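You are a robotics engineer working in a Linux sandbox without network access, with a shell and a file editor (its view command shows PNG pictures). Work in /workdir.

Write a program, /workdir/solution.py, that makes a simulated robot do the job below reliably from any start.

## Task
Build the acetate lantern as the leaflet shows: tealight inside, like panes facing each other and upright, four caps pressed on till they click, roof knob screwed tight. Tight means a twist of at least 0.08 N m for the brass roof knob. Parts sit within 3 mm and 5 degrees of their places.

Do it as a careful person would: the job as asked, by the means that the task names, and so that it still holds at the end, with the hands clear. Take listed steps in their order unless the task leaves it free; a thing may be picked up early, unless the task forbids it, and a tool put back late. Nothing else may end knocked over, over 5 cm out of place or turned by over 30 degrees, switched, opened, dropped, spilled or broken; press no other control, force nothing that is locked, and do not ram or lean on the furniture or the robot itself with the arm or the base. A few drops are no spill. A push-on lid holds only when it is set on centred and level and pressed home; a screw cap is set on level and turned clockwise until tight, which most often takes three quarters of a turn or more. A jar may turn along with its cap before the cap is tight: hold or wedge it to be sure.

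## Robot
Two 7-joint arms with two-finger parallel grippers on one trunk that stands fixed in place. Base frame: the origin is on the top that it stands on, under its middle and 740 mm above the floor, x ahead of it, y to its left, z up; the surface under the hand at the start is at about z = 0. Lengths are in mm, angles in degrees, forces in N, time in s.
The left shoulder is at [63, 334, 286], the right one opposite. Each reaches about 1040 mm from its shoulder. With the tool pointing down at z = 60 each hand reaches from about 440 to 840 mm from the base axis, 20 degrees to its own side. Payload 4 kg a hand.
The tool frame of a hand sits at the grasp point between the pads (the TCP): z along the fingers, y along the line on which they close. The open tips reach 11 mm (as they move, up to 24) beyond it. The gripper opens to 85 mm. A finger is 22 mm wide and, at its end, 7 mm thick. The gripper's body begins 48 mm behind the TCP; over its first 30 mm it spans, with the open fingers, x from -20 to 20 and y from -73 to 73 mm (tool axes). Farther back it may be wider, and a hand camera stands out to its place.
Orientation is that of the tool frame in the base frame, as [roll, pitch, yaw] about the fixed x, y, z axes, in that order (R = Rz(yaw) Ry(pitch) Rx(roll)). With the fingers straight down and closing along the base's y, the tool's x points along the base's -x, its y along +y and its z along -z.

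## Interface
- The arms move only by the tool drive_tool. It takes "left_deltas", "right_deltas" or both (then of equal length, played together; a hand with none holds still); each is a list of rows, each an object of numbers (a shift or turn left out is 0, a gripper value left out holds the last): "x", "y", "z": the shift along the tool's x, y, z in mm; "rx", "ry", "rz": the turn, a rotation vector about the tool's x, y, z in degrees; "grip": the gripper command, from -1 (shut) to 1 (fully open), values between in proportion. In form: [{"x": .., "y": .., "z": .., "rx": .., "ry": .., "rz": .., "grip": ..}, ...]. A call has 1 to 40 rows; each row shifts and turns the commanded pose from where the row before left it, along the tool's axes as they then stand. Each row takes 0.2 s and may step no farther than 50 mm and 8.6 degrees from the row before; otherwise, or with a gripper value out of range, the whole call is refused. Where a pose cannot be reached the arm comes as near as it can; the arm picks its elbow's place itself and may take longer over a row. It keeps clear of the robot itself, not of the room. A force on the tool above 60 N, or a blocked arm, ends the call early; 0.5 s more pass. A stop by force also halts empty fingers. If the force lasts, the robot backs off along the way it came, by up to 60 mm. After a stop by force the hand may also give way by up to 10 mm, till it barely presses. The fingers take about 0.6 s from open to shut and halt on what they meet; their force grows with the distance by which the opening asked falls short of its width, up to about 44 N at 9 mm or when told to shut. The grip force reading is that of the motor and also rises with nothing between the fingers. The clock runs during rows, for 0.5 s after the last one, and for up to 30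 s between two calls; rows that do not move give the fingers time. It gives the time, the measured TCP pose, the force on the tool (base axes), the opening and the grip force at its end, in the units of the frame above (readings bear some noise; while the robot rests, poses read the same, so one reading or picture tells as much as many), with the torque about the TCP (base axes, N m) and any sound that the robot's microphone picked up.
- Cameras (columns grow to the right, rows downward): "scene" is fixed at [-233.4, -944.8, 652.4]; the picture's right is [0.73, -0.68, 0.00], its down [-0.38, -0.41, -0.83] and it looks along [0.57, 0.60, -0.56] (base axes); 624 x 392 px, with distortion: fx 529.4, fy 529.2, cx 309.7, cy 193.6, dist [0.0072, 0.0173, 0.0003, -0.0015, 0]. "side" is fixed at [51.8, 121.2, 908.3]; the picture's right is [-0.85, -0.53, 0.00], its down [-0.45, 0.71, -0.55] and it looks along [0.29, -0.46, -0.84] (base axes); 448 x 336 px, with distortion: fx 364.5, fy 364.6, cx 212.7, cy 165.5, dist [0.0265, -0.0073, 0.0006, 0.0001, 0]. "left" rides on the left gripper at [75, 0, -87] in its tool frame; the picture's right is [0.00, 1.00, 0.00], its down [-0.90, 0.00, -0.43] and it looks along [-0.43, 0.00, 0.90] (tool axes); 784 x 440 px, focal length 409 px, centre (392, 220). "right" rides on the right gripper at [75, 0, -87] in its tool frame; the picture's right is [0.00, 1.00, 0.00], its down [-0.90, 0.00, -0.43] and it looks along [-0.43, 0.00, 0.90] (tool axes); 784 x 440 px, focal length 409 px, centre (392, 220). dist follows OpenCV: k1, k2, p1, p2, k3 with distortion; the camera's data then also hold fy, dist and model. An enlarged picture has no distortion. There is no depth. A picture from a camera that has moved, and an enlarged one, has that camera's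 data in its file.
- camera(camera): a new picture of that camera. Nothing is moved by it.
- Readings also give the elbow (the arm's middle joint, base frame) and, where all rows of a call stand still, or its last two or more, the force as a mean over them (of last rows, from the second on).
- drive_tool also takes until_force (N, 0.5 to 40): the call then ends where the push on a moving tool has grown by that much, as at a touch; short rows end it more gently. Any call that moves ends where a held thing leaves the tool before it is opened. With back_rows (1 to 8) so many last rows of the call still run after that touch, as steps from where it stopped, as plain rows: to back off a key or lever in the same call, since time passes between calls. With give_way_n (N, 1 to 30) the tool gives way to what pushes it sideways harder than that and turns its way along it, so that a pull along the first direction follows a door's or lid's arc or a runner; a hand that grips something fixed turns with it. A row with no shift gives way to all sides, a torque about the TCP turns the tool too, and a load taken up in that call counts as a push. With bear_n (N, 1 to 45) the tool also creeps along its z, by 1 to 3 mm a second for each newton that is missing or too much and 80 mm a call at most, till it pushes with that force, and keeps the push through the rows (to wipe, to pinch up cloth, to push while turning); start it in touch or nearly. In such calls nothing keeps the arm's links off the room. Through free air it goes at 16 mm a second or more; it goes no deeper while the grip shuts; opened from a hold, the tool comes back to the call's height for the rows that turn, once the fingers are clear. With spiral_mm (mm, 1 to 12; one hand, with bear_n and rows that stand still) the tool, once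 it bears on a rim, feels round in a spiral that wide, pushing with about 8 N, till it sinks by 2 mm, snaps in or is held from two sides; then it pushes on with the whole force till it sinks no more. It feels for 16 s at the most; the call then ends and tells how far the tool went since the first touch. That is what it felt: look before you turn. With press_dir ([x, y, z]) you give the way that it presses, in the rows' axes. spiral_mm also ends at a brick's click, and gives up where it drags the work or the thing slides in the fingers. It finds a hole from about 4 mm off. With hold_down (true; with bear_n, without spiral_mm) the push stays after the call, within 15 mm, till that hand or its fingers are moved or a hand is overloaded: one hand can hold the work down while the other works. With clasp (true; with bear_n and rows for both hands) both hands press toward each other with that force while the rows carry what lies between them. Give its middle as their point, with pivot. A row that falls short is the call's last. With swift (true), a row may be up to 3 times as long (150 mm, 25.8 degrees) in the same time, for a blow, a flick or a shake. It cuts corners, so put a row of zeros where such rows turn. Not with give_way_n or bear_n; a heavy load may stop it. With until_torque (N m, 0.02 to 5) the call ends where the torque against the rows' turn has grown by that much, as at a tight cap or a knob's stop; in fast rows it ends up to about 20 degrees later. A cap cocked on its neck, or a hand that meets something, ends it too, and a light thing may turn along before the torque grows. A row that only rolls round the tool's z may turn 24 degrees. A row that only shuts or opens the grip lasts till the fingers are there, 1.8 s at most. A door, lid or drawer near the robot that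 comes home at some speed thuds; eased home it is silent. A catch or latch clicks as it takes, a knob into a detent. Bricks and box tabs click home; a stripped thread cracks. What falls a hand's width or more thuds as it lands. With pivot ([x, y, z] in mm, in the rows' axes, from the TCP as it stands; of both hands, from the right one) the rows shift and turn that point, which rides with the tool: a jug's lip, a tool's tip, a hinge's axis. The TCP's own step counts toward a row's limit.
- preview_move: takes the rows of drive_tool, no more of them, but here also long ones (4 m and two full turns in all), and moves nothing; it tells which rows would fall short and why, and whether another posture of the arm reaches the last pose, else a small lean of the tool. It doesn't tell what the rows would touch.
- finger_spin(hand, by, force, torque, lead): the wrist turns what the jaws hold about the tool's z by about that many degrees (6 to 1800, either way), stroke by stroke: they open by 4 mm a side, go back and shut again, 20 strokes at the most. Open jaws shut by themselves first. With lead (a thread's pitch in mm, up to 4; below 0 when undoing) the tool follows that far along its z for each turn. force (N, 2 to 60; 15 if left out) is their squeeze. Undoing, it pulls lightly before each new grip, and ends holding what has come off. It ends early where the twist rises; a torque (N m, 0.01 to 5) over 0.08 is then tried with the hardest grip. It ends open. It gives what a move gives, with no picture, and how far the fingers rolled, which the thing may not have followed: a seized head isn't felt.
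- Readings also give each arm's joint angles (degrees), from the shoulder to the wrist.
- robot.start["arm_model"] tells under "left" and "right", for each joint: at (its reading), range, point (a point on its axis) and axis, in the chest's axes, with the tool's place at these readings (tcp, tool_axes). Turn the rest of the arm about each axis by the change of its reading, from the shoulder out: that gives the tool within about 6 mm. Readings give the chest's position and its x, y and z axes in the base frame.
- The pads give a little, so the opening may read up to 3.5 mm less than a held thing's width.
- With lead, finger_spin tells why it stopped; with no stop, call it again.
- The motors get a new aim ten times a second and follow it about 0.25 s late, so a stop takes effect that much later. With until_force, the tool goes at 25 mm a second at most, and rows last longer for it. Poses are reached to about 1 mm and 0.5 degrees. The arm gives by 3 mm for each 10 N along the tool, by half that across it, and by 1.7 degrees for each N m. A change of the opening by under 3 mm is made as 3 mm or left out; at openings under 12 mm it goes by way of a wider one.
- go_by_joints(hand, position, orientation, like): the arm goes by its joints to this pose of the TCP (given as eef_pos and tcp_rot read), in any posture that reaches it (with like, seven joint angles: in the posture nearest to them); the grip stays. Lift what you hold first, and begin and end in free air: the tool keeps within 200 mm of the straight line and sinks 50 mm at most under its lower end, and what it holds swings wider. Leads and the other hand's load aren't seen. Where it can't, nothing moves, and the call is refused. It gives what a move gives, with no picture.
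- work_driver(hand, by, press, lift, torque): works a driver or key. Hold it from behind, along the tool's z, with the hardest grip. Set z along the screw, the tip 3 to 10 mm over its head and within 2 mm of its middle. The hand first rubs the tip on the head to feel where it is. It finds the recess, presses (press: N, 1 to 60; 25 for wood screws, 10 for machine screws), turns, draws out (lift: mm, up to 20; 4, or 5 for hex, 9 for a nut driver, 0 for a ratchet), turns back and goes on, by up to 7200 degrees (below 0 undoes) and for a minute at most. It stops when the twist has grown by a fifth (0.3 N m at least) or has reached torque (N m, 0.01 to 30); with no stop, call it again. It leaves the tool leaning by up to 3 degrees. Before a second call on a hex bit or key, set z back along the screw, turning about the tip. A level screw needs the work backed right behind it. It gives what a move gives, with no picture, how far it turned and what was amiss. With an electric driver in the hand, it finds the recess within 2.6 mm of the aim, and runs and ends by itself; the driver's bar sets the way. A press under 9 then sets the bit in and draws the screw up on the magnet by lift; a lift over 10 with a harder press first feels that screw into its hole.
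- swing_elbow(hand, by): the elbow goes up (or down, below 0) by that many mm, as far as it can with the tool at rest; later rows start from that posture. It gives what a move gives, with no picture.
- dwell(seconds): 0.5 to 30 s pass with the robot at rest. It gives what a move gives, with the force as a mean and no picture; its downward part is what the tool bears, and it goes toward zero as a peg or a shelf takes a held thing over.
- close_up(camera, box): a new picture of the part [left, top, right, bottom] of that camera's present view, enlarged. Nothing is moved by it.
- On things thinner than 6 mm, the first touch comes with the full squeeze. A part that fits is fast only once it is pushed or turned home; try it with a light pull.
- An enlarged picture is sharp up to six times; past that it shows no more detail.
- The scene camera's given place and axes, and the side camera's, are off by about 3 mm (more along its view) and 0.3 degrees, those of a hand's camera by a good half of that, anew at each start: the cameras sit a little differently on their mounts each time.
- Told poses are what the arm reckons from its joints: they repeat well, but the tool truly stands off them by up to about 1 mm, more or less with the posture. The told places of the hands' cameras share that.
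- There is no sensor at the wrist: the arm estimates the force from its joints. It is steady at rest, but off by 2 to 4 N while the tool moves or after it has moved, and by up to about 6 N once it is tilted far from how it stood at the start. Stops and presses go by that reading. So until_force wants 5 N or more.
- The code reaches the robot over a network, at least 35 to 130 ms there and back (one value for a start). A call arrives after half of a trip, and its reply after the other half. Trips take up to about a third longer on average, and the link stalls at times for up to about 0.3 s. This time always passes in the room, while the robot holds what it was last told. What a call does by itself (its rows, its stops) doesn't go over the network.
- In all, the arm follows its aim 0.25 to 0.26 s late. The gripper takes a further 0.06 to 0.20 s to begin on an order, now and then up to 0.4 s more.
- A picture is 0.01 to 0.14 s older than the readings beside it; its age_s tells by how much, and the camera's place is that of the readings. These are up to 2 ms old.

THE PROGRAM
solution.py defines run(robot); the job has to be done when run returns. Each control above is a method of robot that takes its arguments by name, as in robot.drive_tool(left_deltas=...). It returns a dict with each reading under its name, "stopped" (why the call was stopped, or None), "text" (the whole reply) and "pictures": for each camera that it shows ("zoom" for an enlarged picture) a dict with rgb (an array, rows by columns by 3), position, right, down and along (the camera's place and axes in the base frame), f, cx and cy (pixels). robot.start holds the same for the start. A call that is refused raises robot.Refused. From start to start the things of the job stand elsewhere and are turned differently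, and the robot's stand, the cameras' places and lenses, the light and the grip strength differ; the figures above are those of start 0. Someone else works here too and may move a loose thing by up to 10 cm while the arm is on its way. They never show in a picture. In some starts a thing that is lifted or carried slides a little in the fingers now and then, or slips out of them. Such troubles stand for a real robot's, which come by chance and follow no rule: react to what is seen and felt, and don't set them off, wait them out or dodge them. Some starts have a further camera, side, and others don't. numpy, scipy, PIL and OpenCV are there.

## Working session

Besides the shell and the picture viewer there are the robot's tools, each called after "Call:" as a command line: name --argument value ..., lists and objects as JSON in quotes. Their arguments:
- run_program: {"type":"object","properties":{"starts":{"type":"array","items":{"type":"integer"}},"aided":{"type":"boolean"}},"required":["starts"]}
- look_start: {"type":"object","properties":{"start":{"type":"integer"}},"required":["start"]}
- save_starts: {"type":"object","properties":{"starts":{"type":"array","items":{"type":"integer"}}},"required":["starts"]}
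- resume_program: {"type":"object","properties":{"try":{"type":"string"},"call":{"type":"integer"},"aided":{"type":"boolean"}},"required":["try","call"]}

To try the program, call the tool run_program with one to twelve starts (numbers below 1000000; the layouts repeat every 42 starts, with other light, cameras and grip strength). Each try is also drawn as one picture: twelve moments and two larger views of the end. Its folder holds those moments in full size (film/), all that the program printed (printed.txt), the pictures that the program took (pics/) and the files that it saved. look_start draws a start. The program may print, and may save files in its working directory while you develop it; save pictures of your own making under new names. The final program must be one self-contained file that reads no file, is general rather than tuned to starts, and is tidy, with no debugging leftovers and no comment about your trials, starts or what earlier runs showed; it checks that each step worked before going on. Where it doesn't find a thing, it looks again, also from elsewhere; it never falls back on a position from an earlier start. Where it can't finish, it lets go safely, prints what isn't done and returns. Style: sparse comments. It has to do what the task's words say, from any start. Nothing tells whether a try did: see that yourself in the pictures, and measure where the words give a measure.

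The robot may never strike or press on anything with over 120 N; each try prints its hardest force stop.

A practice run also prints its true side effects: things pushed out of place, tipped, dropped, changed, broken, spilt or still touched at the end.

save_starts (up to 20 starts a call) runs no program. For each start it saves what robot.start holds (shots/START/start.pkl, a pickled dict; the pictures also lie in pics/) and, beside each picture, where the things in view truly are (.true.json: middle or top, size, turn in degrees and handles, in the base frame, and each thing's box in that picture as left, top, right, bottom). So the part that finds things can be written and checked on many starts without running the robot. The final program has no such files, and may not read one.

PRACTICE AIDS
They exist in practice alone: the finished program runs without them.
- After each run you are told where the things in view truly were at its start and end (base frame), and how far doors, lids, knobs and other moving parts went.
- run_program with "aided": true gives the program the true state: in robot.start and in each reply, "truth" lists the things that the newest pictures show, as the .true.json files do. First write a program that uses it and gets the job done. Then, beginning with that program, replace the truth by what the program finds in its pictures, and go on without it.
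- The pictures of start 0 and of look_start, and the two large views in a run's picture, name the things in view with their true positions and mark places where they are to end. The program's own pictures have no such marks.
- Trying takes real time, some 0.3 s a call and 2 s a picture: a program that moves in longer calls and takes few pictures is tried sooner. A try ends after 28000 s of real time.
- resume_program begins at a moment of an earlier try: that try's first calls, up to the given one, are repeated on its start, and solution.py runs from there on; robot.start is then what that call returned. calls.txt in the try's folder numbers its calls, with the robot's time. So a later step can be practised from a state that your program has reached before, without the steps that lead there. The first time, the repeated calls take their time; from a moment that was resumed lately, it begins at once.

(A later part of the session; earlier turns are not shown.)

Call:
run_program --starts '[318,319,320,321,322,323,324,325,326,327,328,329]'

```text
start 318: the program ran to its end; ended at 1109 s after 597 calls; force stops 0; side effects: none; picture: runs/044_start318/film.png
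truly, at the start (base frame, mm): lantern base middle [293.0, -415.0, 17.0], turned -101.0 degrees; lantern post middle [149.0, -239.0, 72.0], turned -110.0 degrees; lantern post middle [192.0, -255.0, 72.0], turned -110.0 degrees; lantern post middle [235.0, -271.0, 72.0], turned -110.0 degrees; lantern post middle [278.0, -287.0, 72.0], turned -110.0 degrees; battery tealight middle [169.0, -70.0, 18.0], turned -132.0 degrees; green lantern pane middle [321.0, -565.0, 55.0], turned -87.0 degrees; green lantern pane middle [225.0, -570.0, 55.0], turned -87.0 degrees; red lantern pane middle [273.0, -568.0, 55.0], turned -87.0 degrees; red lantern pane middle [369.0, -563.0, 55.0], turned -87.0 degrees; lantern top frame middle [455.0, -406.0, 5.0], turned -92.0 degrees; copper lantern roof middle [368.0, -73.0, 31.0], turned 144.0 degrees; gold post cap middle [342.0, -752.0, 9.0], turned 3.0 degrees; gold post cap middle [209.0, -764.0, 9.0], turned 26.0 degrees; gold post cap middle [165.0, -563.0, 9.0], turned -13.0 degrees; gold post cap middle [332.0, -649.0, 9.0], turned -31.0 degrees
truly, at the end (base frame, mm): lantern base middle [293.0, -415.0, 17.0], turned -101.0 degrees; lantern post middle [255.0, -358.0, 80.0], turned 169.0 degrees; lantern post middle [236.0, -452.0, 80.0], turned -101.0 degrees; lantern post middle [349.0, -377.0, 80.0], turned -101.0 degrees; lantern post middle [330.0, -471.0, 80.0], turned -101.0 degrees; battery tealight middle [293.0, -415.0, 44.0], turned 147.0 degrees; green lantern pane middle [340.0, -424.0, 76.0], turned 78.0 degrees; green lantern pane middle [246.0, -404.0, 76.0], turned -102.0 degrees; red lantern pane middle [303.0, -368.0, 76.0], turned -12.0 degrees; red lantern pane middle [283.0, -462.0, 76.0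], turned -12.0 degrees; lantern top frame middle [293.0, -414.0, 133.0], turned -102.0 degrees; copper lantern roof middle [293.0, -414.0, 162.0], turned 78.0 degrees; gold post cap middle [330.0, -471.0, 147.0], turned 47.0 degrees; gold post cap middle [349.0, -377.0, 147.0], turned 89.0 degrees; gold post cap middle [255.0, -358.0, 147.0], turned 47.0 degrees; gold post cap middle [236.0, -452.0, 147.0], turned 10.0 degrees
Trouble: the fingers missed the knob.
The lantern is built.

start 319: the program ran to its end; ended at 1101 s after 577 calls; force stops 0; side effects: none; picture: runs/044_start319/film.png
truly, at the start (base frame, mm): lantern base middle [292.0, -22.0, 17.0], turned -105.0 degrees; lantern post middle [213.0, 141.0, 72.0], turned -95.0 degrees; lantern post middle [259.0, 137.0, 72.0], turned -95.0 degrees; lantern post middle [305.0, 133.0, 72.0], turned -95.0 degrees; lantern post middle [351.0, 129.0, 72.0], turned -95.0 degrees; battery tealight middle [235.0, 220.0, 18.0], turned -88.0 degrees; green lantern pane middle [362.0, -196.0, 55.0], turned -103.0 degrees; green lantern pane middle [269.0, -174.0, 55.0], turned -103.0 degrees; red lantern pane middle [316.0, -185.0, 55.0], turned -103.0 degrees; red lantern pane middle [409.0, -207.0, 55.0], turned -103.0 degrees; lantern top frame middle [463.0, -19.0, 5.0], turned -86.0 degrees; copper lantern roof middle [453.0, 120.0, 31.0], turned 112.0 degrees; gold post cap middle [164.0, -90.0, 9.0], turned -126.0 degrees; gold post cap middle [509.0, -241.0, 9.0], turned -70.0 degrees; gold post cap middle [382.0, -333.0, 9.0], turned 19.0 degrees; gold post cap middle [73.0, -236.0, 9.0], turned 161.0 degrees
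truly, at the end (base frame, mm): lantern base middle [292.0, -21.0, 17.0], turned -105.0 degrees; lantern post middle [326.0, -80.0, 80.0], turned -15.0 degrees; lantern post middle [351.0, 12.0, 80.0], turned -105.0 degrees; lantern post middle [258.0, 37.0, 80.0], turned -15.0 degrees; lantern post middle [233.0, -55.0, 80.0], turned 165.0 degrees; battery tealight middle [292.0, -22.0, 44.0], turned -113.0 degrees; green lantern pane middle [246.0, -9.0, 76.0], turned -106.0 degrees; green lantern pane middle [338.0, -35.0, 76.0], turned -106.0 degrees; red lantern pane middle [279.0, -68.0, 76.0], turned -16.0 degrees; red lantern pane middle [304.0, 25.0, 76.0], turned 164.0 degrees; lantern top frame middle [292.0, -21.0, 133.0], turned -106.0 degrees; copper lantern roof middle [291.0, -21.0, 162.0], turned 163.0 degrees; gold post cap middle [233.0, -55.0, 147.0], turned -87.0 degrees; gold post cap middle [351.0, 12.0, 147.0], turned -1.0 degrees; gold post cap middle [326.0, -80.0, 147.0], turned 97.0 degrees; gold post cap middle [258.0, 37.0, 147.0], turned 108.0 degrees
The lantern is built.

start 320: the program ran to its end; ended at 1144 s after 582 calls; force stops 0; side effects: none; picture: runs/044_start320/film.png
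truly, at the start (base frame, mm): lantern base middle [239.0, -382.0, 17.0], turned -87.0 degrees; lantern post middle [122.0, -231.0, 72.0], turned -100.0 degrees; lantern post middle [168.0, -239.0, 72.0], turned -100.0 degrees; lantern post middle [213.0, -247.0, 72.0], turned -100.0 degrees; lantern post middle [258.0, -254.0, 72.0], turned -100.0 degrees; battery tealight middle [494.0, -243.0, 18.0], turned -94.0 degrees; green lantern pane middle [367.0, -541.0, 55.0], turned -90.0 degrees; green lantern pane middle [271.0, -541.0, 55.0], turned -90.0 degrees; red lantern pane middle [319.0, -541.0, 55.0], turned -90.0 degrees; red lantern pane middle [415.0, -542.0, 55.0], turned -90.0 degrees; lantern top frame middle [470.0, -365.0, 5.0], turned -90.0 degrees; copper lantern roof middle [206.0, -40.0, 31.0], turned 46.0 degrees; gold post cap middle [487.0, -637.0, 9.0], turned -1.0 degrees; gold post cap middle [263.0, -777.0, 9.0], turned 105.0 degrees; gold post cap middle [394.0, -737.0, 9.0], turned 54.0 degrees; gold post cap middle [213.0, -559.0, 9.0], turned 30.0 degrees
truly, at the end (base frame, mm): lantern base middle [239.0, -382.0, 17.0], turned -87.0 degrees; lantern post middle [189.0, -337.0, 80.0], turned -177.0 degrees; lantern post middle [290.0, -428.0, 80.0], turned -177.0 degrees; lantern post middle [285.0, -332.0, 80.0], turned -87.0 degrees; lantern post middle [194.0, -433.0, 80.0], turned -87.0 degrees; battery tealight middle [239.0, -383.0, 44.0], turned -111.0 degrees; green lantern pane middle [241.0, -430.0, 76.0], turned 2.0 degrees; green lantern pane middle [237.0, -334.0, 76.0], turned 2.0 degrees; red lantern pane middle [191.0, -385.0, 76.0], turned -88.0 degrees; red lantern pane middle [287.0, -381.0, 76.0], turned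 -88.0 degrees; lantern top frame middle [239.0, -383.0, 133.0], turned 2.0 degrees; copper lantern roof middle [239.0, -383.0, 162.0], turned 2.0 degrees; gold post cap middle [285.0, -332.0, 147.0], turned 39.0 degrees; gold post cap middle [290.0, -428.0, 147.0], turned 143.0 degrees; gold post cap middle [194.0, -433.0, 147.0], turned 162.0 degrees; gold post cap middle [189.0, -337.0, 147.0], turned 131.0 degrees
Trouble: the post slipped out of the left hand.
The lantern is built.

start 321: the program ran to its end; ended at 1088 s after 546 calls; force stops 0; side effects: none; picture: runs/044_start321/film.png
truly, at the start (base frame, mm): lantern base middle [278.0, -4.0, 17.0], turned -3.0 degrees; lantern post middle [275.0, 128.0, 72.0], turned -89.0 degrees; lantern post middle [321.0, 129.0, 72.0], turned -89.0 degrees; lantern post middle [367.0, 130.0, 72.0], turned -89.0 degrees; lantern post middle [413.0, 130.0, 72.0], turned -89.0 degrees; battery tealight middle [224.0, 205.0, 18.0], turned 112.0 degrees; green lantern pane middle [384.0, -176.0, 55.0], turned -97.0 degrees; green lantern pane middle [289.0, -164.0, 55.0], turned -97.0 degrees; red lantern pane middle [336.0, -170.0, 55.0], turned -97.0 degrees; red lantern pane middle [432.0, -182.0, 55.0], turned -97.0 degrees; lantern top frame middle [440.0, -22.0, 5.0], turned -90.0 degrees; copper lantern roof middle [370.0, 285.0, 31.0], turned 0.0 degrees; gold post cap middle [256.0, -303.0, 9.0], turned -79.0 degrees; gold post cap middle [239.0, -105.0, 9.0], turned -7.0 degrees; gold post cap middle [330.0, -297.0, 9.0], turned 28.0 degrees; gold post cap middle [553.0, -256.0, 9.0], turned 27.0 degrees
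truly, at the end (base frame, mm): lantern base middle [278.0, -4.0, 17.0], turned -3.0 degrees; lantern post middle [324.0, -54.0, 80.0], turned -93.0 degrees; lantern post middle [233.0, 47.0, 80.0], turned -3.0 degrees; lantern post middle [329.0, 42.0, 80.0], turned -93.0 degrees; lantern post middle [228.0, -49.0, 80.0], turned 177.0 degrees; battery tealight middle [279.0, -3.0, 44.0], turned 20.0 degrees; green lantern pane middle [231.0, -1.0, 76.0], turned -94.0 degrees; green lantern pane middle [327.0, -6.0, 76.0], turned -93.0 degrees; red lantern pane middle [276.0, -52.0, 76.0], turned -4.0 degrees; red lantern pane middle [281.0, 44.0, 76.0], turned 176.0 degrees; lantern top frame middle [279.0, -3.0, 133.0], turned -94.0 degrees; copper lantern roof middle [279.0, -3.0, 162.0], turned -94.0 degrees; gold post cap middle [228.0, -49.0, 147.0], turned 9.0 degrees; gold post cap middle [233.0, 47.0, 147.0], turned 43.0 degrees; gold post cap middle [324.0, -54.0, 147.0], turned 28.0 degrees; gold post cap middle [329.0, 42.0, 147.0], turned 171.0 degrees
The lantern is built.

start 322: the program ran to its end; ended at 1187 s after 558 calls; force stops 0; side effects: none; picture: runs/044_start322/film.png
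truly, at the start (base frame, mm): lantern base middle [217.0, 57.0, 17.0], turned 165.0 degrees; lantern post middle [197.0, 190.0, 72.0], turned -92.0 degrees; lantern post middle [243.0, 188.0, 72.0], turned -92.0 degrees; lantern post middle [289.0, 186.0, 72.0], turned -92.0 degrees; lantern post middle [335.0, 184.0, 72.0], turned -92.0 degrees; battery tealight middle [240.0, 386.0, 18.0], turned -173.0 degrees; green lantern pane middle [357.0, -121.0, 55.0], turned -82.0 degrees; green lantern pane middle [261.0, -134.0, 55.0], turned -82.0 degrees; red lantern pane middle [309.0, -127.0, 55.0], turned -82.0 degrees; red lantern pane middle [404.0, -115.0, 55.0], turned -82.0 degrees; lantern top frame middle [413.0, 39.0, 5.0], turned -92.0 degrees; copper lantern roof middle [333.0, 377.0, 31.0], turned 14.0 degrees; gold post cap middle [117.0, -55.0, 9.0], turned -74.0 degrees; gold post cap middle [491.0, -261.0, 9.0], turned 92.0 degrees; gold post cap middle [3.0, -107.0, 9.0], turned -117.0 degrees; gold post cap middle [207.0, -264.0, 9.0], turned -105.0 degrees
truly, at the end (base frame, mm): lantern base middle [217.0, 57.0, 17.0], turned 165.0 degrees; lantern post middle [251.0, -2.0, 80.0], turned -15.0 degrees; lantern post middle [275.0, 91.0, 80.0], turned -106.0 degrees; lantern post middle [158.0, 23.0, 80.0], turned -15.0 degrees; lantern post middle [182.0, 116.0, 80.0], turned -105.0 degrees; battery tealight middle [216.0, 57.0, 44.0], turned 82.0 degrees; green lantern pane middle [170.0, 69.0, 76.0], turned -105.0 degrees; green lantern pane middle [263.0, 44.0, 76.0], turned -105.0 degrees; red lantern pane middle [204.0, 11.0, 76.0], turned -15.0 degrees; red lantern pane middle [229.0, 103.0, 76.0], turned 165.0 degrees; lantern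 top frame middle [216.0, 57.0, 133.0], turned -105.0 degrees; copper lantern roof middle [216.0, 57.0, 162.0], turned -107.0 degrees; gold post cap middle [158.0, 23.0, 147.0], turned -56.0 degrees; gold post cap middle [182.0, 115.0, 147.0], turned 165.0 degrees; gold post cap middle [275.0, 91.0, 147.0], turned -67.0 degrees; gold post cap middle [251.0, -2.0, 147.0], turned -88.0 degrees
Trouble: the fingers missed the top frame.
The lantern is built.

start 323: the program ran to its end; ended at 988 s after 487 calls; force stops 0; side effects: none; picture: runs/044_start323/film.png
truly, at the start (base frame, mm): lantern base middle [204.0, 49.0, 17.0], turned 108.0 degrees; lantern post middle [193.0, 177.0, 72.0], turned -89.0 degrees; lantern post middle [239.0, 178.0, 72.0], turned -89.0 degrees; lantern post middle [285.0, 179.0, 72.0], turned -89.0 degrees; lantern post middle [331.0, 179.0, 72.0], turned -89.0 degrees; battery tealight middle [495.0, 352.0, 18.0], turned -146.0 degrees; green lantern pane middle [297.0, -132.0, 55.0], turned -84.0 degrees; green lantern pane middle [201.0, -142.0, 55.0], turned -84.0 degrees; red lantern pane middle [249.0, -137.0, 55.0], turned -84.0 degrees; red lantern pane middle [344.0, -128.0, 55.0], turned -84.0 degrees; lantern top frame middle [410.0, 60.0, 5.0], turned -92.0 degrees; copper lantern roof middle [343.0, 310.0, 31.0], turned 163.0 degrees; gold post cap middle [352.0, -256.0, 9.0], turned -167.0 degrees; gold post cap middle [314.0, 75.0, 9.0], turned -179.0 degrees; gold post cap middle [317.0, -45.0, 9.0], turned -177.0 degrees; gold post cap middle [134.0, -84.0, 9.0], turned -105.0 degrees
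truly, at the end (base frame, mm): lantern base middle [204.0, 49.0, 17.0], turned 107.0 degrees; lantern post middle [264.0, 18.0, 80.0], turned 17.0 degrees; lantern post middle [236.0, 109.0, 80.0], turned -73.0 degrees; lantern post middle [144.0, 81.0, 80.0], turned 17.0 degrees; lantern post middle [172.0, -11.0, 80.0], turned -163.0 degrees; battery tealight middle [204.0, 48.0, 44.0], turned 132.0 degrees; green lantern pane middle [190.0, 95.0, 76.0], turned -163.0 degrees; green lantern pane middle [218.0, 3.0, 76.0], turned 17.0 degrees; red lantern pane middle [250.0, 63.0, 76.0], turned -73.0 degrees; red lantern pane middle [158.0, 35.0, 76.0], turned -73.0 degrees; lantern top frame middle [204.0, 49.0, 133.0], turned -74.0 degrees; copper lantern roof middle [204.0, 49.0, 162.0], turned 107.0 degrees; gold post cap middle [236.0, 109.0, 147.0], turned 147.0 degrees; gold post cap middle [144.0, 81.0, 147.0], turned -63.0 degrees; gold post cap middle [264.0, 18.0, 147.0], turned -155.0 degrees; gold post cap middle [172.0, -11.0, 147.0], turned -67.0 degrees
The lantern is built.

start 324: the program ran to its end; ended at 1145 s after 561 calls; force stops 0; side effects: none; picture: runs/044_start324/film.png
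truly, at the start (base frame, mm): lantern base middle [253.0, -347.0, 17.0], turned 80.0 degrees; lantern post middle [309.0, -184.0, 72.0], turned -96.0 degrees; lantern post middle [354.0, -190.0, 72.0], turned -96.0 degrees; lantern post middle [400.0, -195.0, 72.0], turned -96.0 degrees; lantern post middle [446.0, -200.0, 72.0], turned -96.0 degrees; battery tealight middle [460.0, -119.0, 18.0], turned 21.0 degrees; green lantern pane middle [342.0, -530.0, 55.0], turned -90.0 degrees; green lantern pane middle [246.0, -530.0, 55.0], turned -90.0 degrees; red lantern pane middle [294.0, -530.0, 55.0], turned -90.0 degrees; red lantern pane middle [390.0, -530.0, 55.0], turned -90.0 degrees; lantern top frame middle [441.0, -330.0, 5.0], turned 113.0 degrees; copper lantern roof middle [312.0, -61.0, 31.0], turned 177.0 degrees; gold post cap middle [451.0, -512.0, 9.0], turned -71.0 degrees; gold post cap middle [343.0, -653.0, 9.0], turned 172.0 degrees; gold post cap middle [550.0, -672.0, 9.0], turned 141.0 degrees; gold post cap middle [182.0, -564.0, 9.0], turned 103.0 degrees
truly, at the end (base frame, mm): lantern base middle [289.0, -367.0, 17.0], turned 102.0 degrees; lantern post middle [252.0, -424.0, 80.0], turned -79.0 degrees; lantern post middle [233.0, -330.0, 80.0], turned -168.0 degrees; lantern post middle [327.0, -311.0, 80.0], turned -168.0 degrees; lantern post middle [346.0, -405.0, 80.0], turned -78.0 degrees; battery tealight middle [290.0, -367.0, 44.0], turned -78.0 degrees; green lantern pane middle [336.0, -358.0, 76.0], turned -79.0 degrees; green lantern pane middle [242.0, -377.0, 76.0], turned -79.0 degrees; red lantern pane middle [280.0, -320.0, 76.0], turned 11.0 degrees; red lantern pane middle [299.0, -415.0, 76.0], turned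 11.0 degrees; lantern top frame middle [289.0, -367.0, 133.0], turned 11.0 degrees; copper lantern roof middle [290.0, -367.0, 162.0], turned 101.0 degrees; gold post cap middle [327.0, -311.0, 147.0], turned -51.0 degrees; gold post cap middle [252.0, -424.0, 147.0], turned 128.0 degrees; gold post cap middle [346.0, -405.0, 147.0], turned -131.0 degrees; gold post cap middle [233.0, -330.0, 147.0], turned -173.0 degrees
Trouble: the knob slipped out of the left hand.
The lantern is built.

start 325: the program ran to its end; ended at 1039 s after 530 calls; force stops 0; side effects: none; picture: runs/044_start325/film.png
truly, at the start (base frame, mm): lantern base middle [305.0, -415.0, 17.0], turned -90.0 degrees; lantern post middle [195.0, -258.0, 72.0], turned -92.0 degrees; lantern post middle [241.0, -260.0, 72.0], turned -92.0 degrees; lantern post middle [287.0, -262.0, 72.0], turned -92.0 degrees; lantern post middle [333.0, -263.0, 72.0], turned -92.0 degrees; battery tealight middle [186.0, -366.0, 18.0], turned 28.0 degrees; green lantern pane middle [320.0, -626.0, 55.0], turned -88.0 degrees; green lantern pane middle [224.0, -628.0, 55.0], turned -88.0 degrees; red lantern pane middle [272.0, -627.0, 55.0], turned -88.0 degrees; red lantern pane middle [368.0, -624.0, 55.0], turned -88.0 degrees; lantern top frame middle [458.0, -377.0, 5.0], turned 83.0 degrees; copper lantern roof middle [245.0, -78.0, 31.0], turned 128.0 degrees; gold post cap middle [169.0, -686.0, 9.0], turned -34.0 degrees; gold post cap middle [277.0, -760.0, 9.0], turned 30.0 degrees; gold post cap middle [430.0, -696.0, 9.0], turned 63.0 degrees; gold post cap middle [477.0, -593.0, 9.0], turned -109.0 degrees
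truly, at the end (base frame, mm): lantern base middle [305.0, -415.0, 17.0], turned -90.0 degrees; lantern post middle [257.0, -367.0, 80.0], turned 0.0 degrees; lantern post middle [257.0, -463.0, 80.0], turned -91.0 degrees; lantern post middle [353.0, -367.0, 80.0], turned -90.0 degrees; lantern post middle [353.0, -463.0, 80.0], turned -90.0 degrees; battery tealight middle [306.0, -415.0, 44.0], turned 98.0 degrees; green lantern pane middle [353.0, -416.0, 76.0], turned -91.0 degrees; green lantern pane middle [257.0, -414.0, 76.0], turned -91.0 degrees; red lantern pane middle [306.0, -367.0, 76.0], turned -1.0 degrees; red lantern pane middle [304.0, -463.0, 76.0], turned -1.0 degrees; lantern top frame middle [305.0, -415.0, 133.0], turned 89.0 degrees; copper lantern roof middle [305.0, -415.0, 162.0], turned 88.0 degrees; gold post cap middle [257.0, -367.0, 147.0], turned 98.0 degrees; gold post cap middle [257.0, -463.0, 147.0], turned 58.0 degrees; gold post cap middle [353.0, -463.0, 147.0], turned 77.0 degrees; gold post cap middle [353.0, -367.0, 147.0], turned -99.0 degrees
Trouble: the fingers missed the cap.
The lantern is built.

start 326: the program ran to its end; ended at 2050 s after 1154 calls; force stops 0; side effects: none; picture: runs/044_start326/film.png
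truly, at the start (base frame, mm): lantern base middle [309.0, -402.0, 17.0], turned -83.0 degrees; lantern post middle [186.0, -274.0, 72.0], turned -86.0 degrees; lantern post middle [232.0, -271.0, 72.0], turned -86.0 degrees; lantern post middle [278.0, -268.0, 72.0], turned -86.0 degrees; lantern post middle [323.0, -265.0, 72.0], turned -86.0 degrees; battery tealight middle [410.0, -282.0, 18.0], turned -67.0 degrees; green lantern pane middle [375.0, -591.0, 55.0], turned -70.0 degrees; green lantern pane middle [284.0, -624.0, 55.0], turned -70.0 degrees; red lantern pane middle [329.0, -608.0, 55.0], turned -70.0 degrees; red lantern pane middle [420.0, -575.0, 55.0], turned -70.0 degrees; lantern top frame middle [470.0, -415.0, 5.0], turned -90.0 degrees; copper lantern roof middle [344.0, -124.0, 31.0], turned -85.0 degrees; gold post cap middle [114.0, -732.0, 9.0], turned 55.0 degrees; gold post cap middle [124.0, -420.0, 9.0], turned -72.0 degrees; gold post cap middle [209.0, -563.0, 9.0], turned 38.0 degrees; gold post cap middle [229.0, -758.0, 9.0], turned -40.0 degrees
truly, at the end (base frame, mm): lantern base middle [309.0, -402.0, 17.0], turned -83.0 degrees; lantern post middle [256.0, -360.0, 80.0], turned -84.0 degrees; lantern post middle [267.0, -456.0, 80.0], turned -83.0 degrees; lantern post middle [362.0, -444.0, 80.0], turned -83.0 degrees; lantern post middle [351.0, -349.0, 80.0], turned -83.0 degrees; battery tealight middle [309.0, -402.0, 44.0], turned -79.0 degrees; green lantern pane middle [303.0, -355.0, 76.0], turned 7.0 degrees; green lantern pane middle [314.0, -450.0, 76.0], turned 6.0 degrees; red lantern pane middle [261.0, -408.0, 76.0], turned -83.0 degrees; red lantern pane middle [356.0, -396.0, 76.0], turned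 -83.0 degrees; lantern top frame middle [308.0, -403.0, 133.0], turned -83.0 degrees; copper lantern roof middle [308.0, -403.0, 162.0], turned -83.0 degrees; gold post cap middle [362.0, -444.0, 147.0], turned 122.0 degrees; gold post cap middle [256.0, -360.0, 147.0], turned -54.0 degrees; gold post cap middle [267.0, -456.0, 147.0], turned 72.0 degrees; gold post cap middle [351.0, -349.0, 147.0], turned 27.0 degrees
Trouble: the top frame slipped out of the right hand.
Trouble: the cap does not go in.
Trouble: the cap does not go in.
Trouble: the knob slipped out of the right hand.
Trouble: the knob is out of reach.
Trouble: the knob is not where it was.
Trouble: the knob is out of reach.
Trouble: the knob is not where it was.
Trouble: the knob is out of reach.
Trouble: the knob is out of reach.
Trouble: the knob is out of reach.
Not done: knob.

start 327: the program ran to its end; ended at 1078 s after 517 calls; force stops 0; side effects: none; picture: runs/044_start327/film.png
truly, at the start (base frame, mm): lantern base middle [229.0, -418.0, 17.0], turned -108.0 degrees; lantern post middle [205.0, -281.0, 72.0], turned -79.0 degrees; lantern post middle [251.0, -272.0, 72.0], turned -79.0 degrees; lantern post middle [296.0, -263.0, 72.0], turned -79.0 degrees; lantern post middle [341.0, -255.0, 72.0], turned -79.0 degrees; battery tealight middle [495.0, -201.0, 18.0], turned 54.0 degrees; green lantern pane middle [311.0, -623.0, 55.0], turned -93.0 degrees; green lantern pane middle [215.0, -618.0, 55.0], turned -93.0 degrees; red lantern pane middle [263.0, -621.0, 55.0], turned -93.0 degrees; red lantern pane middle [359.0, -626.0, 55.0], turned -93.0 degrees; lantern top frame middle [431.0, -408.0, 5.0], turned -86.0 degrees; copper lantern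 roof middle [227.0, -79.0, 31.0], turned -30.0 degrees; gold post cap middle [317.0, -709.0, 9.0], turned -48.0 degrees; gold post cap middle [510.0, -693.0, 9.0], turned -172.0 degrees; gold post cap middle [113.0, -530.0, 9.0], turned -22.0 degrees; gold post cap middle [476.0, -524.0, 9.0], turned 82.0 degrees
truly, at the end (base frame, mm): lantern base middle [229.0, -418.0, 17.0], turned -108.0 degrees; lantern post middle [290.0, -387.0, 80.0], turned -107.0 degrees; lantern post middle [169.0, -449.0, 80.0], turned -108.0 degrees; lantern post middle [198.0, -358.0, 80.0], turned 163.0 degrees; lantern post middle [260.0, -478.0, 80.0], turned -108.0 degrees; battery tealight middle [229.0, -418.0, 44.0], turned -13.0 degrees; green lantern pane middle [275.0, -433.0, 76.0], turned -108.0 degrees; green lantern pane middle [184.0, -403.0, 76.0], turned -108.0 degrees; red lantern pane middle [244.0, -372.0, 76.0], turned -18.0 degrees; red lantern pane middle [214.0, -464.0, 76.0], turned -18.0 degrees; lantern top frame middle [229.0, -418.0, 133.0], turned -108.0 degrees; copper lantern roof middle [230.0, -417.0, 162.0], turned -108.0 degrees; gold post cap middle [260.0, -478.0, 147.0], turned -25.0 degrees; gold post cap middle [169.0, -449.0, 147.0], turned -77.0 degrees; gold post cap middle [198.0, -358.0, 147.0], turned 26.0 degrees; gold post cap middle [289.0, -387.0, 147.0], turned 131.0 degrees
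Trouble: the left arm did not get there (out of reach).
The lantern is built.

start 328: the program ran to its end; ended at 998 s after 487 calls; force stops 0; side effects: none; picture: runs/044_start328/film.png
truly, at the start (base frame, mm): lantern base middle [305.0, -8.0, 17.0], turned -98.0 degrees; lantern post middle [288.0, 163.0, 72.0], turned -107.0 degrees; lantern post middle [332.0, 150.0, 72.0], turned -107.0 degrees; lantern post middle [376.0, 136.0, 72.0], turned -107.0 degrees; lantern post middle [419.0, 123.0, 72.0], turned -107.0 degrees; battery tealight middle [189.0, 155.0, 18.0], turned -63.0 degrees; green lantern pane middle [288.0, -186.0, 55.0], turned -77.0 degrees; green lantern pane middle [194.0, -208.0, 55.0], turned -77.0 degrees; red lantern pane middle [241.0, -197.0, 55.0], turned -77.0 degrees; red lantern pane middle [334.0, -175.0, 55.0], turned -77.0 degrees; lantern top frame middle [462.0, 4.0, 5.0], turned -89.0 degrees; copper lantern roof middle [542.0, 303.0, 31.0], turned 129.0 degrees; gold post cap middle [400.0, -130.0, 9.0], turned 85.0 degrees; gold post cap middle [358.0, -355.0, 9.0], turned -30.0 degrees; gold post cap middle [398.0, -224.0, 9.0], turned -175.0 degrees; gold post cap middle [517.0, -102.0, 9.0], turned -13.0 degrees
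truly, at the end (base frame, mm): lantern base middle [305.0, -8.0, 17.0], turned -98.0 degrees; lantern post middle [264.0, 46.0, 80.0], turned -7.0 degrees; lantern post middle [359.0, 33.0, 80.0], turned -98.0 degrees; lantern post middle [346.0, -62.0, 80.0], turned -8.0 degrees; lantern post middle [251.0, -49.0, 80.0], turned 172.0 degrees; battery tealight middle [305.0, -8.0, 44.0], turned -81.0 degrees; green lantern pane middle [353.0, -16.0, 76.0], turned -99.0 degrees; green lantern pane middle [257.0, -2.0, 76.0], turned -98.0 degrees; red lantern pane middle [298.0, -56.0, 76.0], turned -8.0 degrees; red lantern pane middle [312.0, 39.0, 76.0], turned -8.0 degrees; lantern top frame middle [305.0, -8.0, 133.0], turned -99.0 degrees; copper lantern roof middle [305.0, -9.0, 162.0], turned -9.0 degrees; gold post cap middle [359.0, 33.0, 147.0], turned 126.0 degrees; gold post cap middle [264.0, 46.0, 147.0], turned 33.0 degrees; gold post cap middle [251.0, -49.0, 147.0], turned 167.0 degrees; gold post cap middle [346.0, -62.0, 147.0], turned 91.0 degrees
The lantern is built.

start 329: the simulator could not run this start; take another
```

```bash
cd /workdir; ls; ls runs | tail -15; tail -80 runs/044_start326/log.txt
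```

```text
bak
callat.sh
dev
final.py
mk.sh
mkfinal.sh
mont.py
pics
plot_layouts.py
resume.txt
runs
shots
show.py
solution.py
start0
stat.sh
truth_tab.py
042_start316
042_start317
043_start312
044_start318
044_start319
044_start320
044_start321
044_start322
044_start323
044_start324
044_start325
044_start326
044_start327
044_start328
044_start329
   cand knob [234.48 379.96 -0.00 0.00 0.00 0.00] [0.57 0.44] 0.57 False
   cand knob [412.81 209.23 -0.00 -0.00 0.00 -0.00] [0.57 0.66] 0.42 False
STOCK missing [] []
state 1870.20
== knob right 46 19.70 [0.00 0.00 1.00] t 1870.20
  209 take knob 0.73 0.95 [-5.32 -6.19 13.91 -44.11 90.00 0.00] [0.96 0.69 0.69 0.63 0.59]
state 1899.60
TROUBLE the knob is out of reach
state 1899.60
   lantern [308.39 -403.40 -0.51 -0.00 -0.00 6.29] 0.90
   lantern [308.39 -403.40 -0.51 -0.00 -0.00 6.30] 0.90
   lantern [203.16 -405.63 -0.51 -0.00 -0.00 -4.61] 0.30
   lantern [304.63 -301.66 -0.51 -0.00 -0.00 5.84] 0.37
   cand pane rack [354.12 -599.95 -0.00 0.00 0.00 19.79] [0.98 0.97] 0.98 False
   cand pane rack [290.61 -622.79 -0.00 0.00 0.00 19.79] [0.72 0.51] 0.72 True
   cand pane rack [259.13 -298.49 -0.00 -0.00 -0.00 3.90] [0.71 0.55] 0.71 False
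   cand pane rack [319.76 -333.83 -0.00 0.00 0.00 92.77] [0.58 0.46] 0.58 False
   cand pane rack [417.49 -577.12 -0.00 0.00 -0.00 19.81] [0.54 0.43] 0.54 True
   cand post rack [255.65 -269.75 -0.00 -0.00 -0.00 3.77] [1.00 0.92] 1.00 False
   cand post rack [330.37 -334.23 -0.00 -0.00 0.00 94.09] [0.66 0.49] 0.66 False
   cand post rack [176.81 -275.03 -0.00 -0.00 0.00 3.85] [0.63 0.54] 0.63 True
   cand post rack [359.43 509.71 -0.00 0.00 0.00 7.35] [0.34 0.35] 0.34 False
   cand post rack [281.49 511.43 0.00 0.00 0.00 3.88] [0.33 0.35] 0.33 False
   cand green pane [282.73 -626.20 5.00 -0.00 -0.00 109.74] [0.30 0.00] 0.30 False
   cand green pane [331.90 -609.91 5.00 0.00 0.00 109.99] [0.30 0.00] 0.30 False
   cand green pane [378.79 -597.97 5.00 0.00 0.00 108.64] [0.30 0.00] 0.30 False
   cand green pane [423.15 -577.00 5.00 0.00 -0.00 109.21] [0.30 0.00] 0.30 False
   cand red pane [282.73 -626.20 5.00 -0.00 -0.00 109.74] [0.30 0.00] 0.30 False
   cand red pane [331.90 -609.91 5.00 0.00 0.00 109.99] [0.30 0.00] 0.30 False
   cand red pane [378.79 -597.97 5.00 0.00 0.00 108.64] [0.30 0.00] 0.30 False
   cand red pane [423.15 -577.00 5.00 0.00 -0.00 109.21] [0.30 0.00] 0.30 False
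   cand post [323.93 -263.31 6.00 -0.00 -0.00 3.33] [0.43 0.13] 0.43 False
   cand post [277.24 -267.18 6.00 -0.00 0.00 5.64] [0.33 0.03] 0.33 False
   cand post [233.23 -270.93 6.00 -0.00 -0.00 2.20] [0.32 0.02] 0.32 False
   cand post [183.98 -273.71 6.00 -0.00 -0.00 20.29] [0.31 0.02] 0.31 False
   cand knob [206.24 -443.24 -0.00 -0.00 0.00 0.00] [0.74 0.56] 0.74 False
   cand knob [204.66 -434.33 -0.00 -0.00 -0.00 0.00] [0.84 0.84] 0.69 False
   cand knob [233.16 379.15 -0.00 0.00 0.00 0.00] [0.61 0.42] 0.61 False
   cand knob [411.91 152.38 -0.00 0.00 0.00 -0.00] [0.57 0.67] 0.57 False
   cand knob [412.55 209.47 0.00 -0.00 0.00 -0.00] [0.61 0.72] 0.46 False
STOCK missing [('knob', 1)] []
   lantern [308.44 -403.35 -0.51 -0.00 -0.00 6.30] 0.90
   lantern [308.44 -403.35 -0.51 -0.00 -0.00 6.31] 0.90
   lantern [206.19 -399.25 -0.51 -0.00 -0.00 1.87] 0.24
   lantern [309.90 -301.44 -0.51 -0.00 -0.00 9.39] 0.33
   cand pane rack [353.77 -600.04 -0.00 0.00 0.00 19.75] [0.98 0.97] 0.98 False
   cand pane rack [259.63 -298.56 -0.00 -0.00 -0.00 3.94] [0.69 0.51] 0.69 False
   cand pane rack [290.40 -622.84 -0.00 0.00 0.00 19.78] [0.67 0.50] 0.67 True
   cand pane rack [320.95 -333.84 -0.00 0.00 0.00 92.68] [0.57 0.41] 0.57 False
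   cand pane rack [417.55 -577.10 -0.00 -0.00 -0.00 19.77] [0.51 0.41] 0.51 True
   cand post rack [255.86 -269.59 -0.00 -0.00 -0.00 3.89] [0.99 0.92] 0.99 False
   cand post rack [176.98 -275.01 -0.00 0.00 0.00 3.95] [0.63 0.56] 0.63 True
   cand post rack [334.40 -264.29 -0.00 -0.00 -0.00 3.82] [0.55 0.42] 0.55 True
   cand post rack [350.67 508.92 -0.00 0.00 0.00 7.35] [0.37 0.35] 0.37 False
   cand post rack [281.15 512.55 -0.00 0.00 0.00 3.70] [0.33 0.32] 0.33 False
   cand green pane [282.52 -625.82 5.00 -0.00 -0.00 109.37] [0.30 0.00] 0.30 False
   cand green pane [332.66 -609.63 5.00 0.00 0.00 109.47] [0.30 0.00] 0.30 False
   cand green pane [376.15 -593.87 5.00 -0.00 -0.00 109.98] [0.30 0.00] 0.30 False
   cand green pane [423.05 -576.72 5.00 0.00 0.00 109.14] [0.30 0.00] 0.30 False
   cand red pane [282.52 -625.82 5.00 -0.00 -0.00 109.37] [0.30 0.00] 0.30 False
   cand red pane [332.66 -609.63 5.00 0.00 0.00 109.47] [0.30 0.00] 0.30 False
   cand red pane [376.15 -593.87 5.00 -0.00 -0.00 109.98] [0.30 0.00] 0.30 False
   cand red pane [423.05 -576.72 5.00 0.00 0.00 109.14] [0.30 0.00] 0.30 False
   cand post [324.63 -264.17 6.00 -0.00 -0.00 4.11] [0.39 0.09] 0.39 False
   cand post [277.68 -267.64 6.00 -0.00 0.00 6.89] [0.35 0.06] 0.35 False
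   cand post [233.65 -269.32 6.00 -0.00 -0.00 5.05] [0.31 0.01] 0.31 False
   cand post [184.97 -273.67 6.00 -0.00 -0.00 9.69] [0.26 0.01] 0.26 False
   cand knob [204.48 -434.21 -0.00 -0.00 -0.00 0.00] [0.80 0.85] 0.80 False
   cand knob [204.47 -434.25 -0.00 -0.00 -0.00 0.00] [0.82 0.85] 0.67 True
   cand knob [413.66 150.94 0.00 -0.00 0.00 0.00] [0.61 0.72] 0.61 False
   cand knob [233.42 378.62 -0.00 -0.00 0.00 0.00] [0.56 0.43] 0.56 False
   cand knob [413.02 209.25 0.00 -0.00 0.00 -0.00] [0.59 0.65] 0.44 False
STOCK missing [] []
state 2010.00
== knob right 46 19.70 [0.00 0.00 1.00] t 2010.00
  210 take knob 0.73 0.95 [-5.38 -6.73 12.84 -44.89 90.00 0.00] [0.96 0.74 0.71 0.71 0.58]
state 2038.90
TROUBLE the knob is out of reach
state 2038.90
END ['knob']
```

View /workdir/runs/044_start326/film.png

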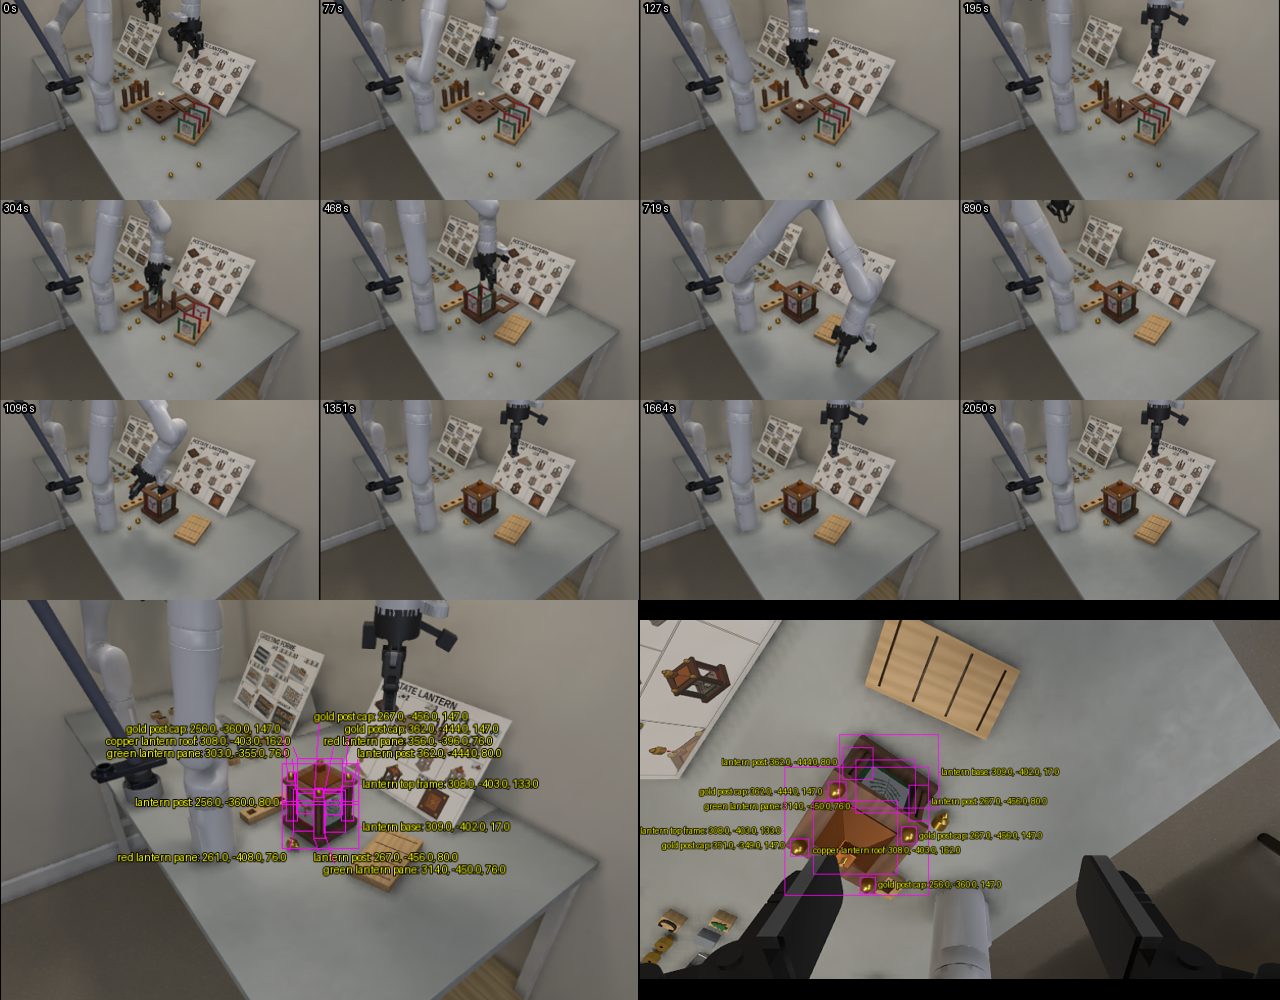

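```bash
cd /workdir; grep -v "cand \|lantern \[" runs/044_start326/log.txt | sed -n '/== frame/,$p' | head -190
```

```text
(no output)
```

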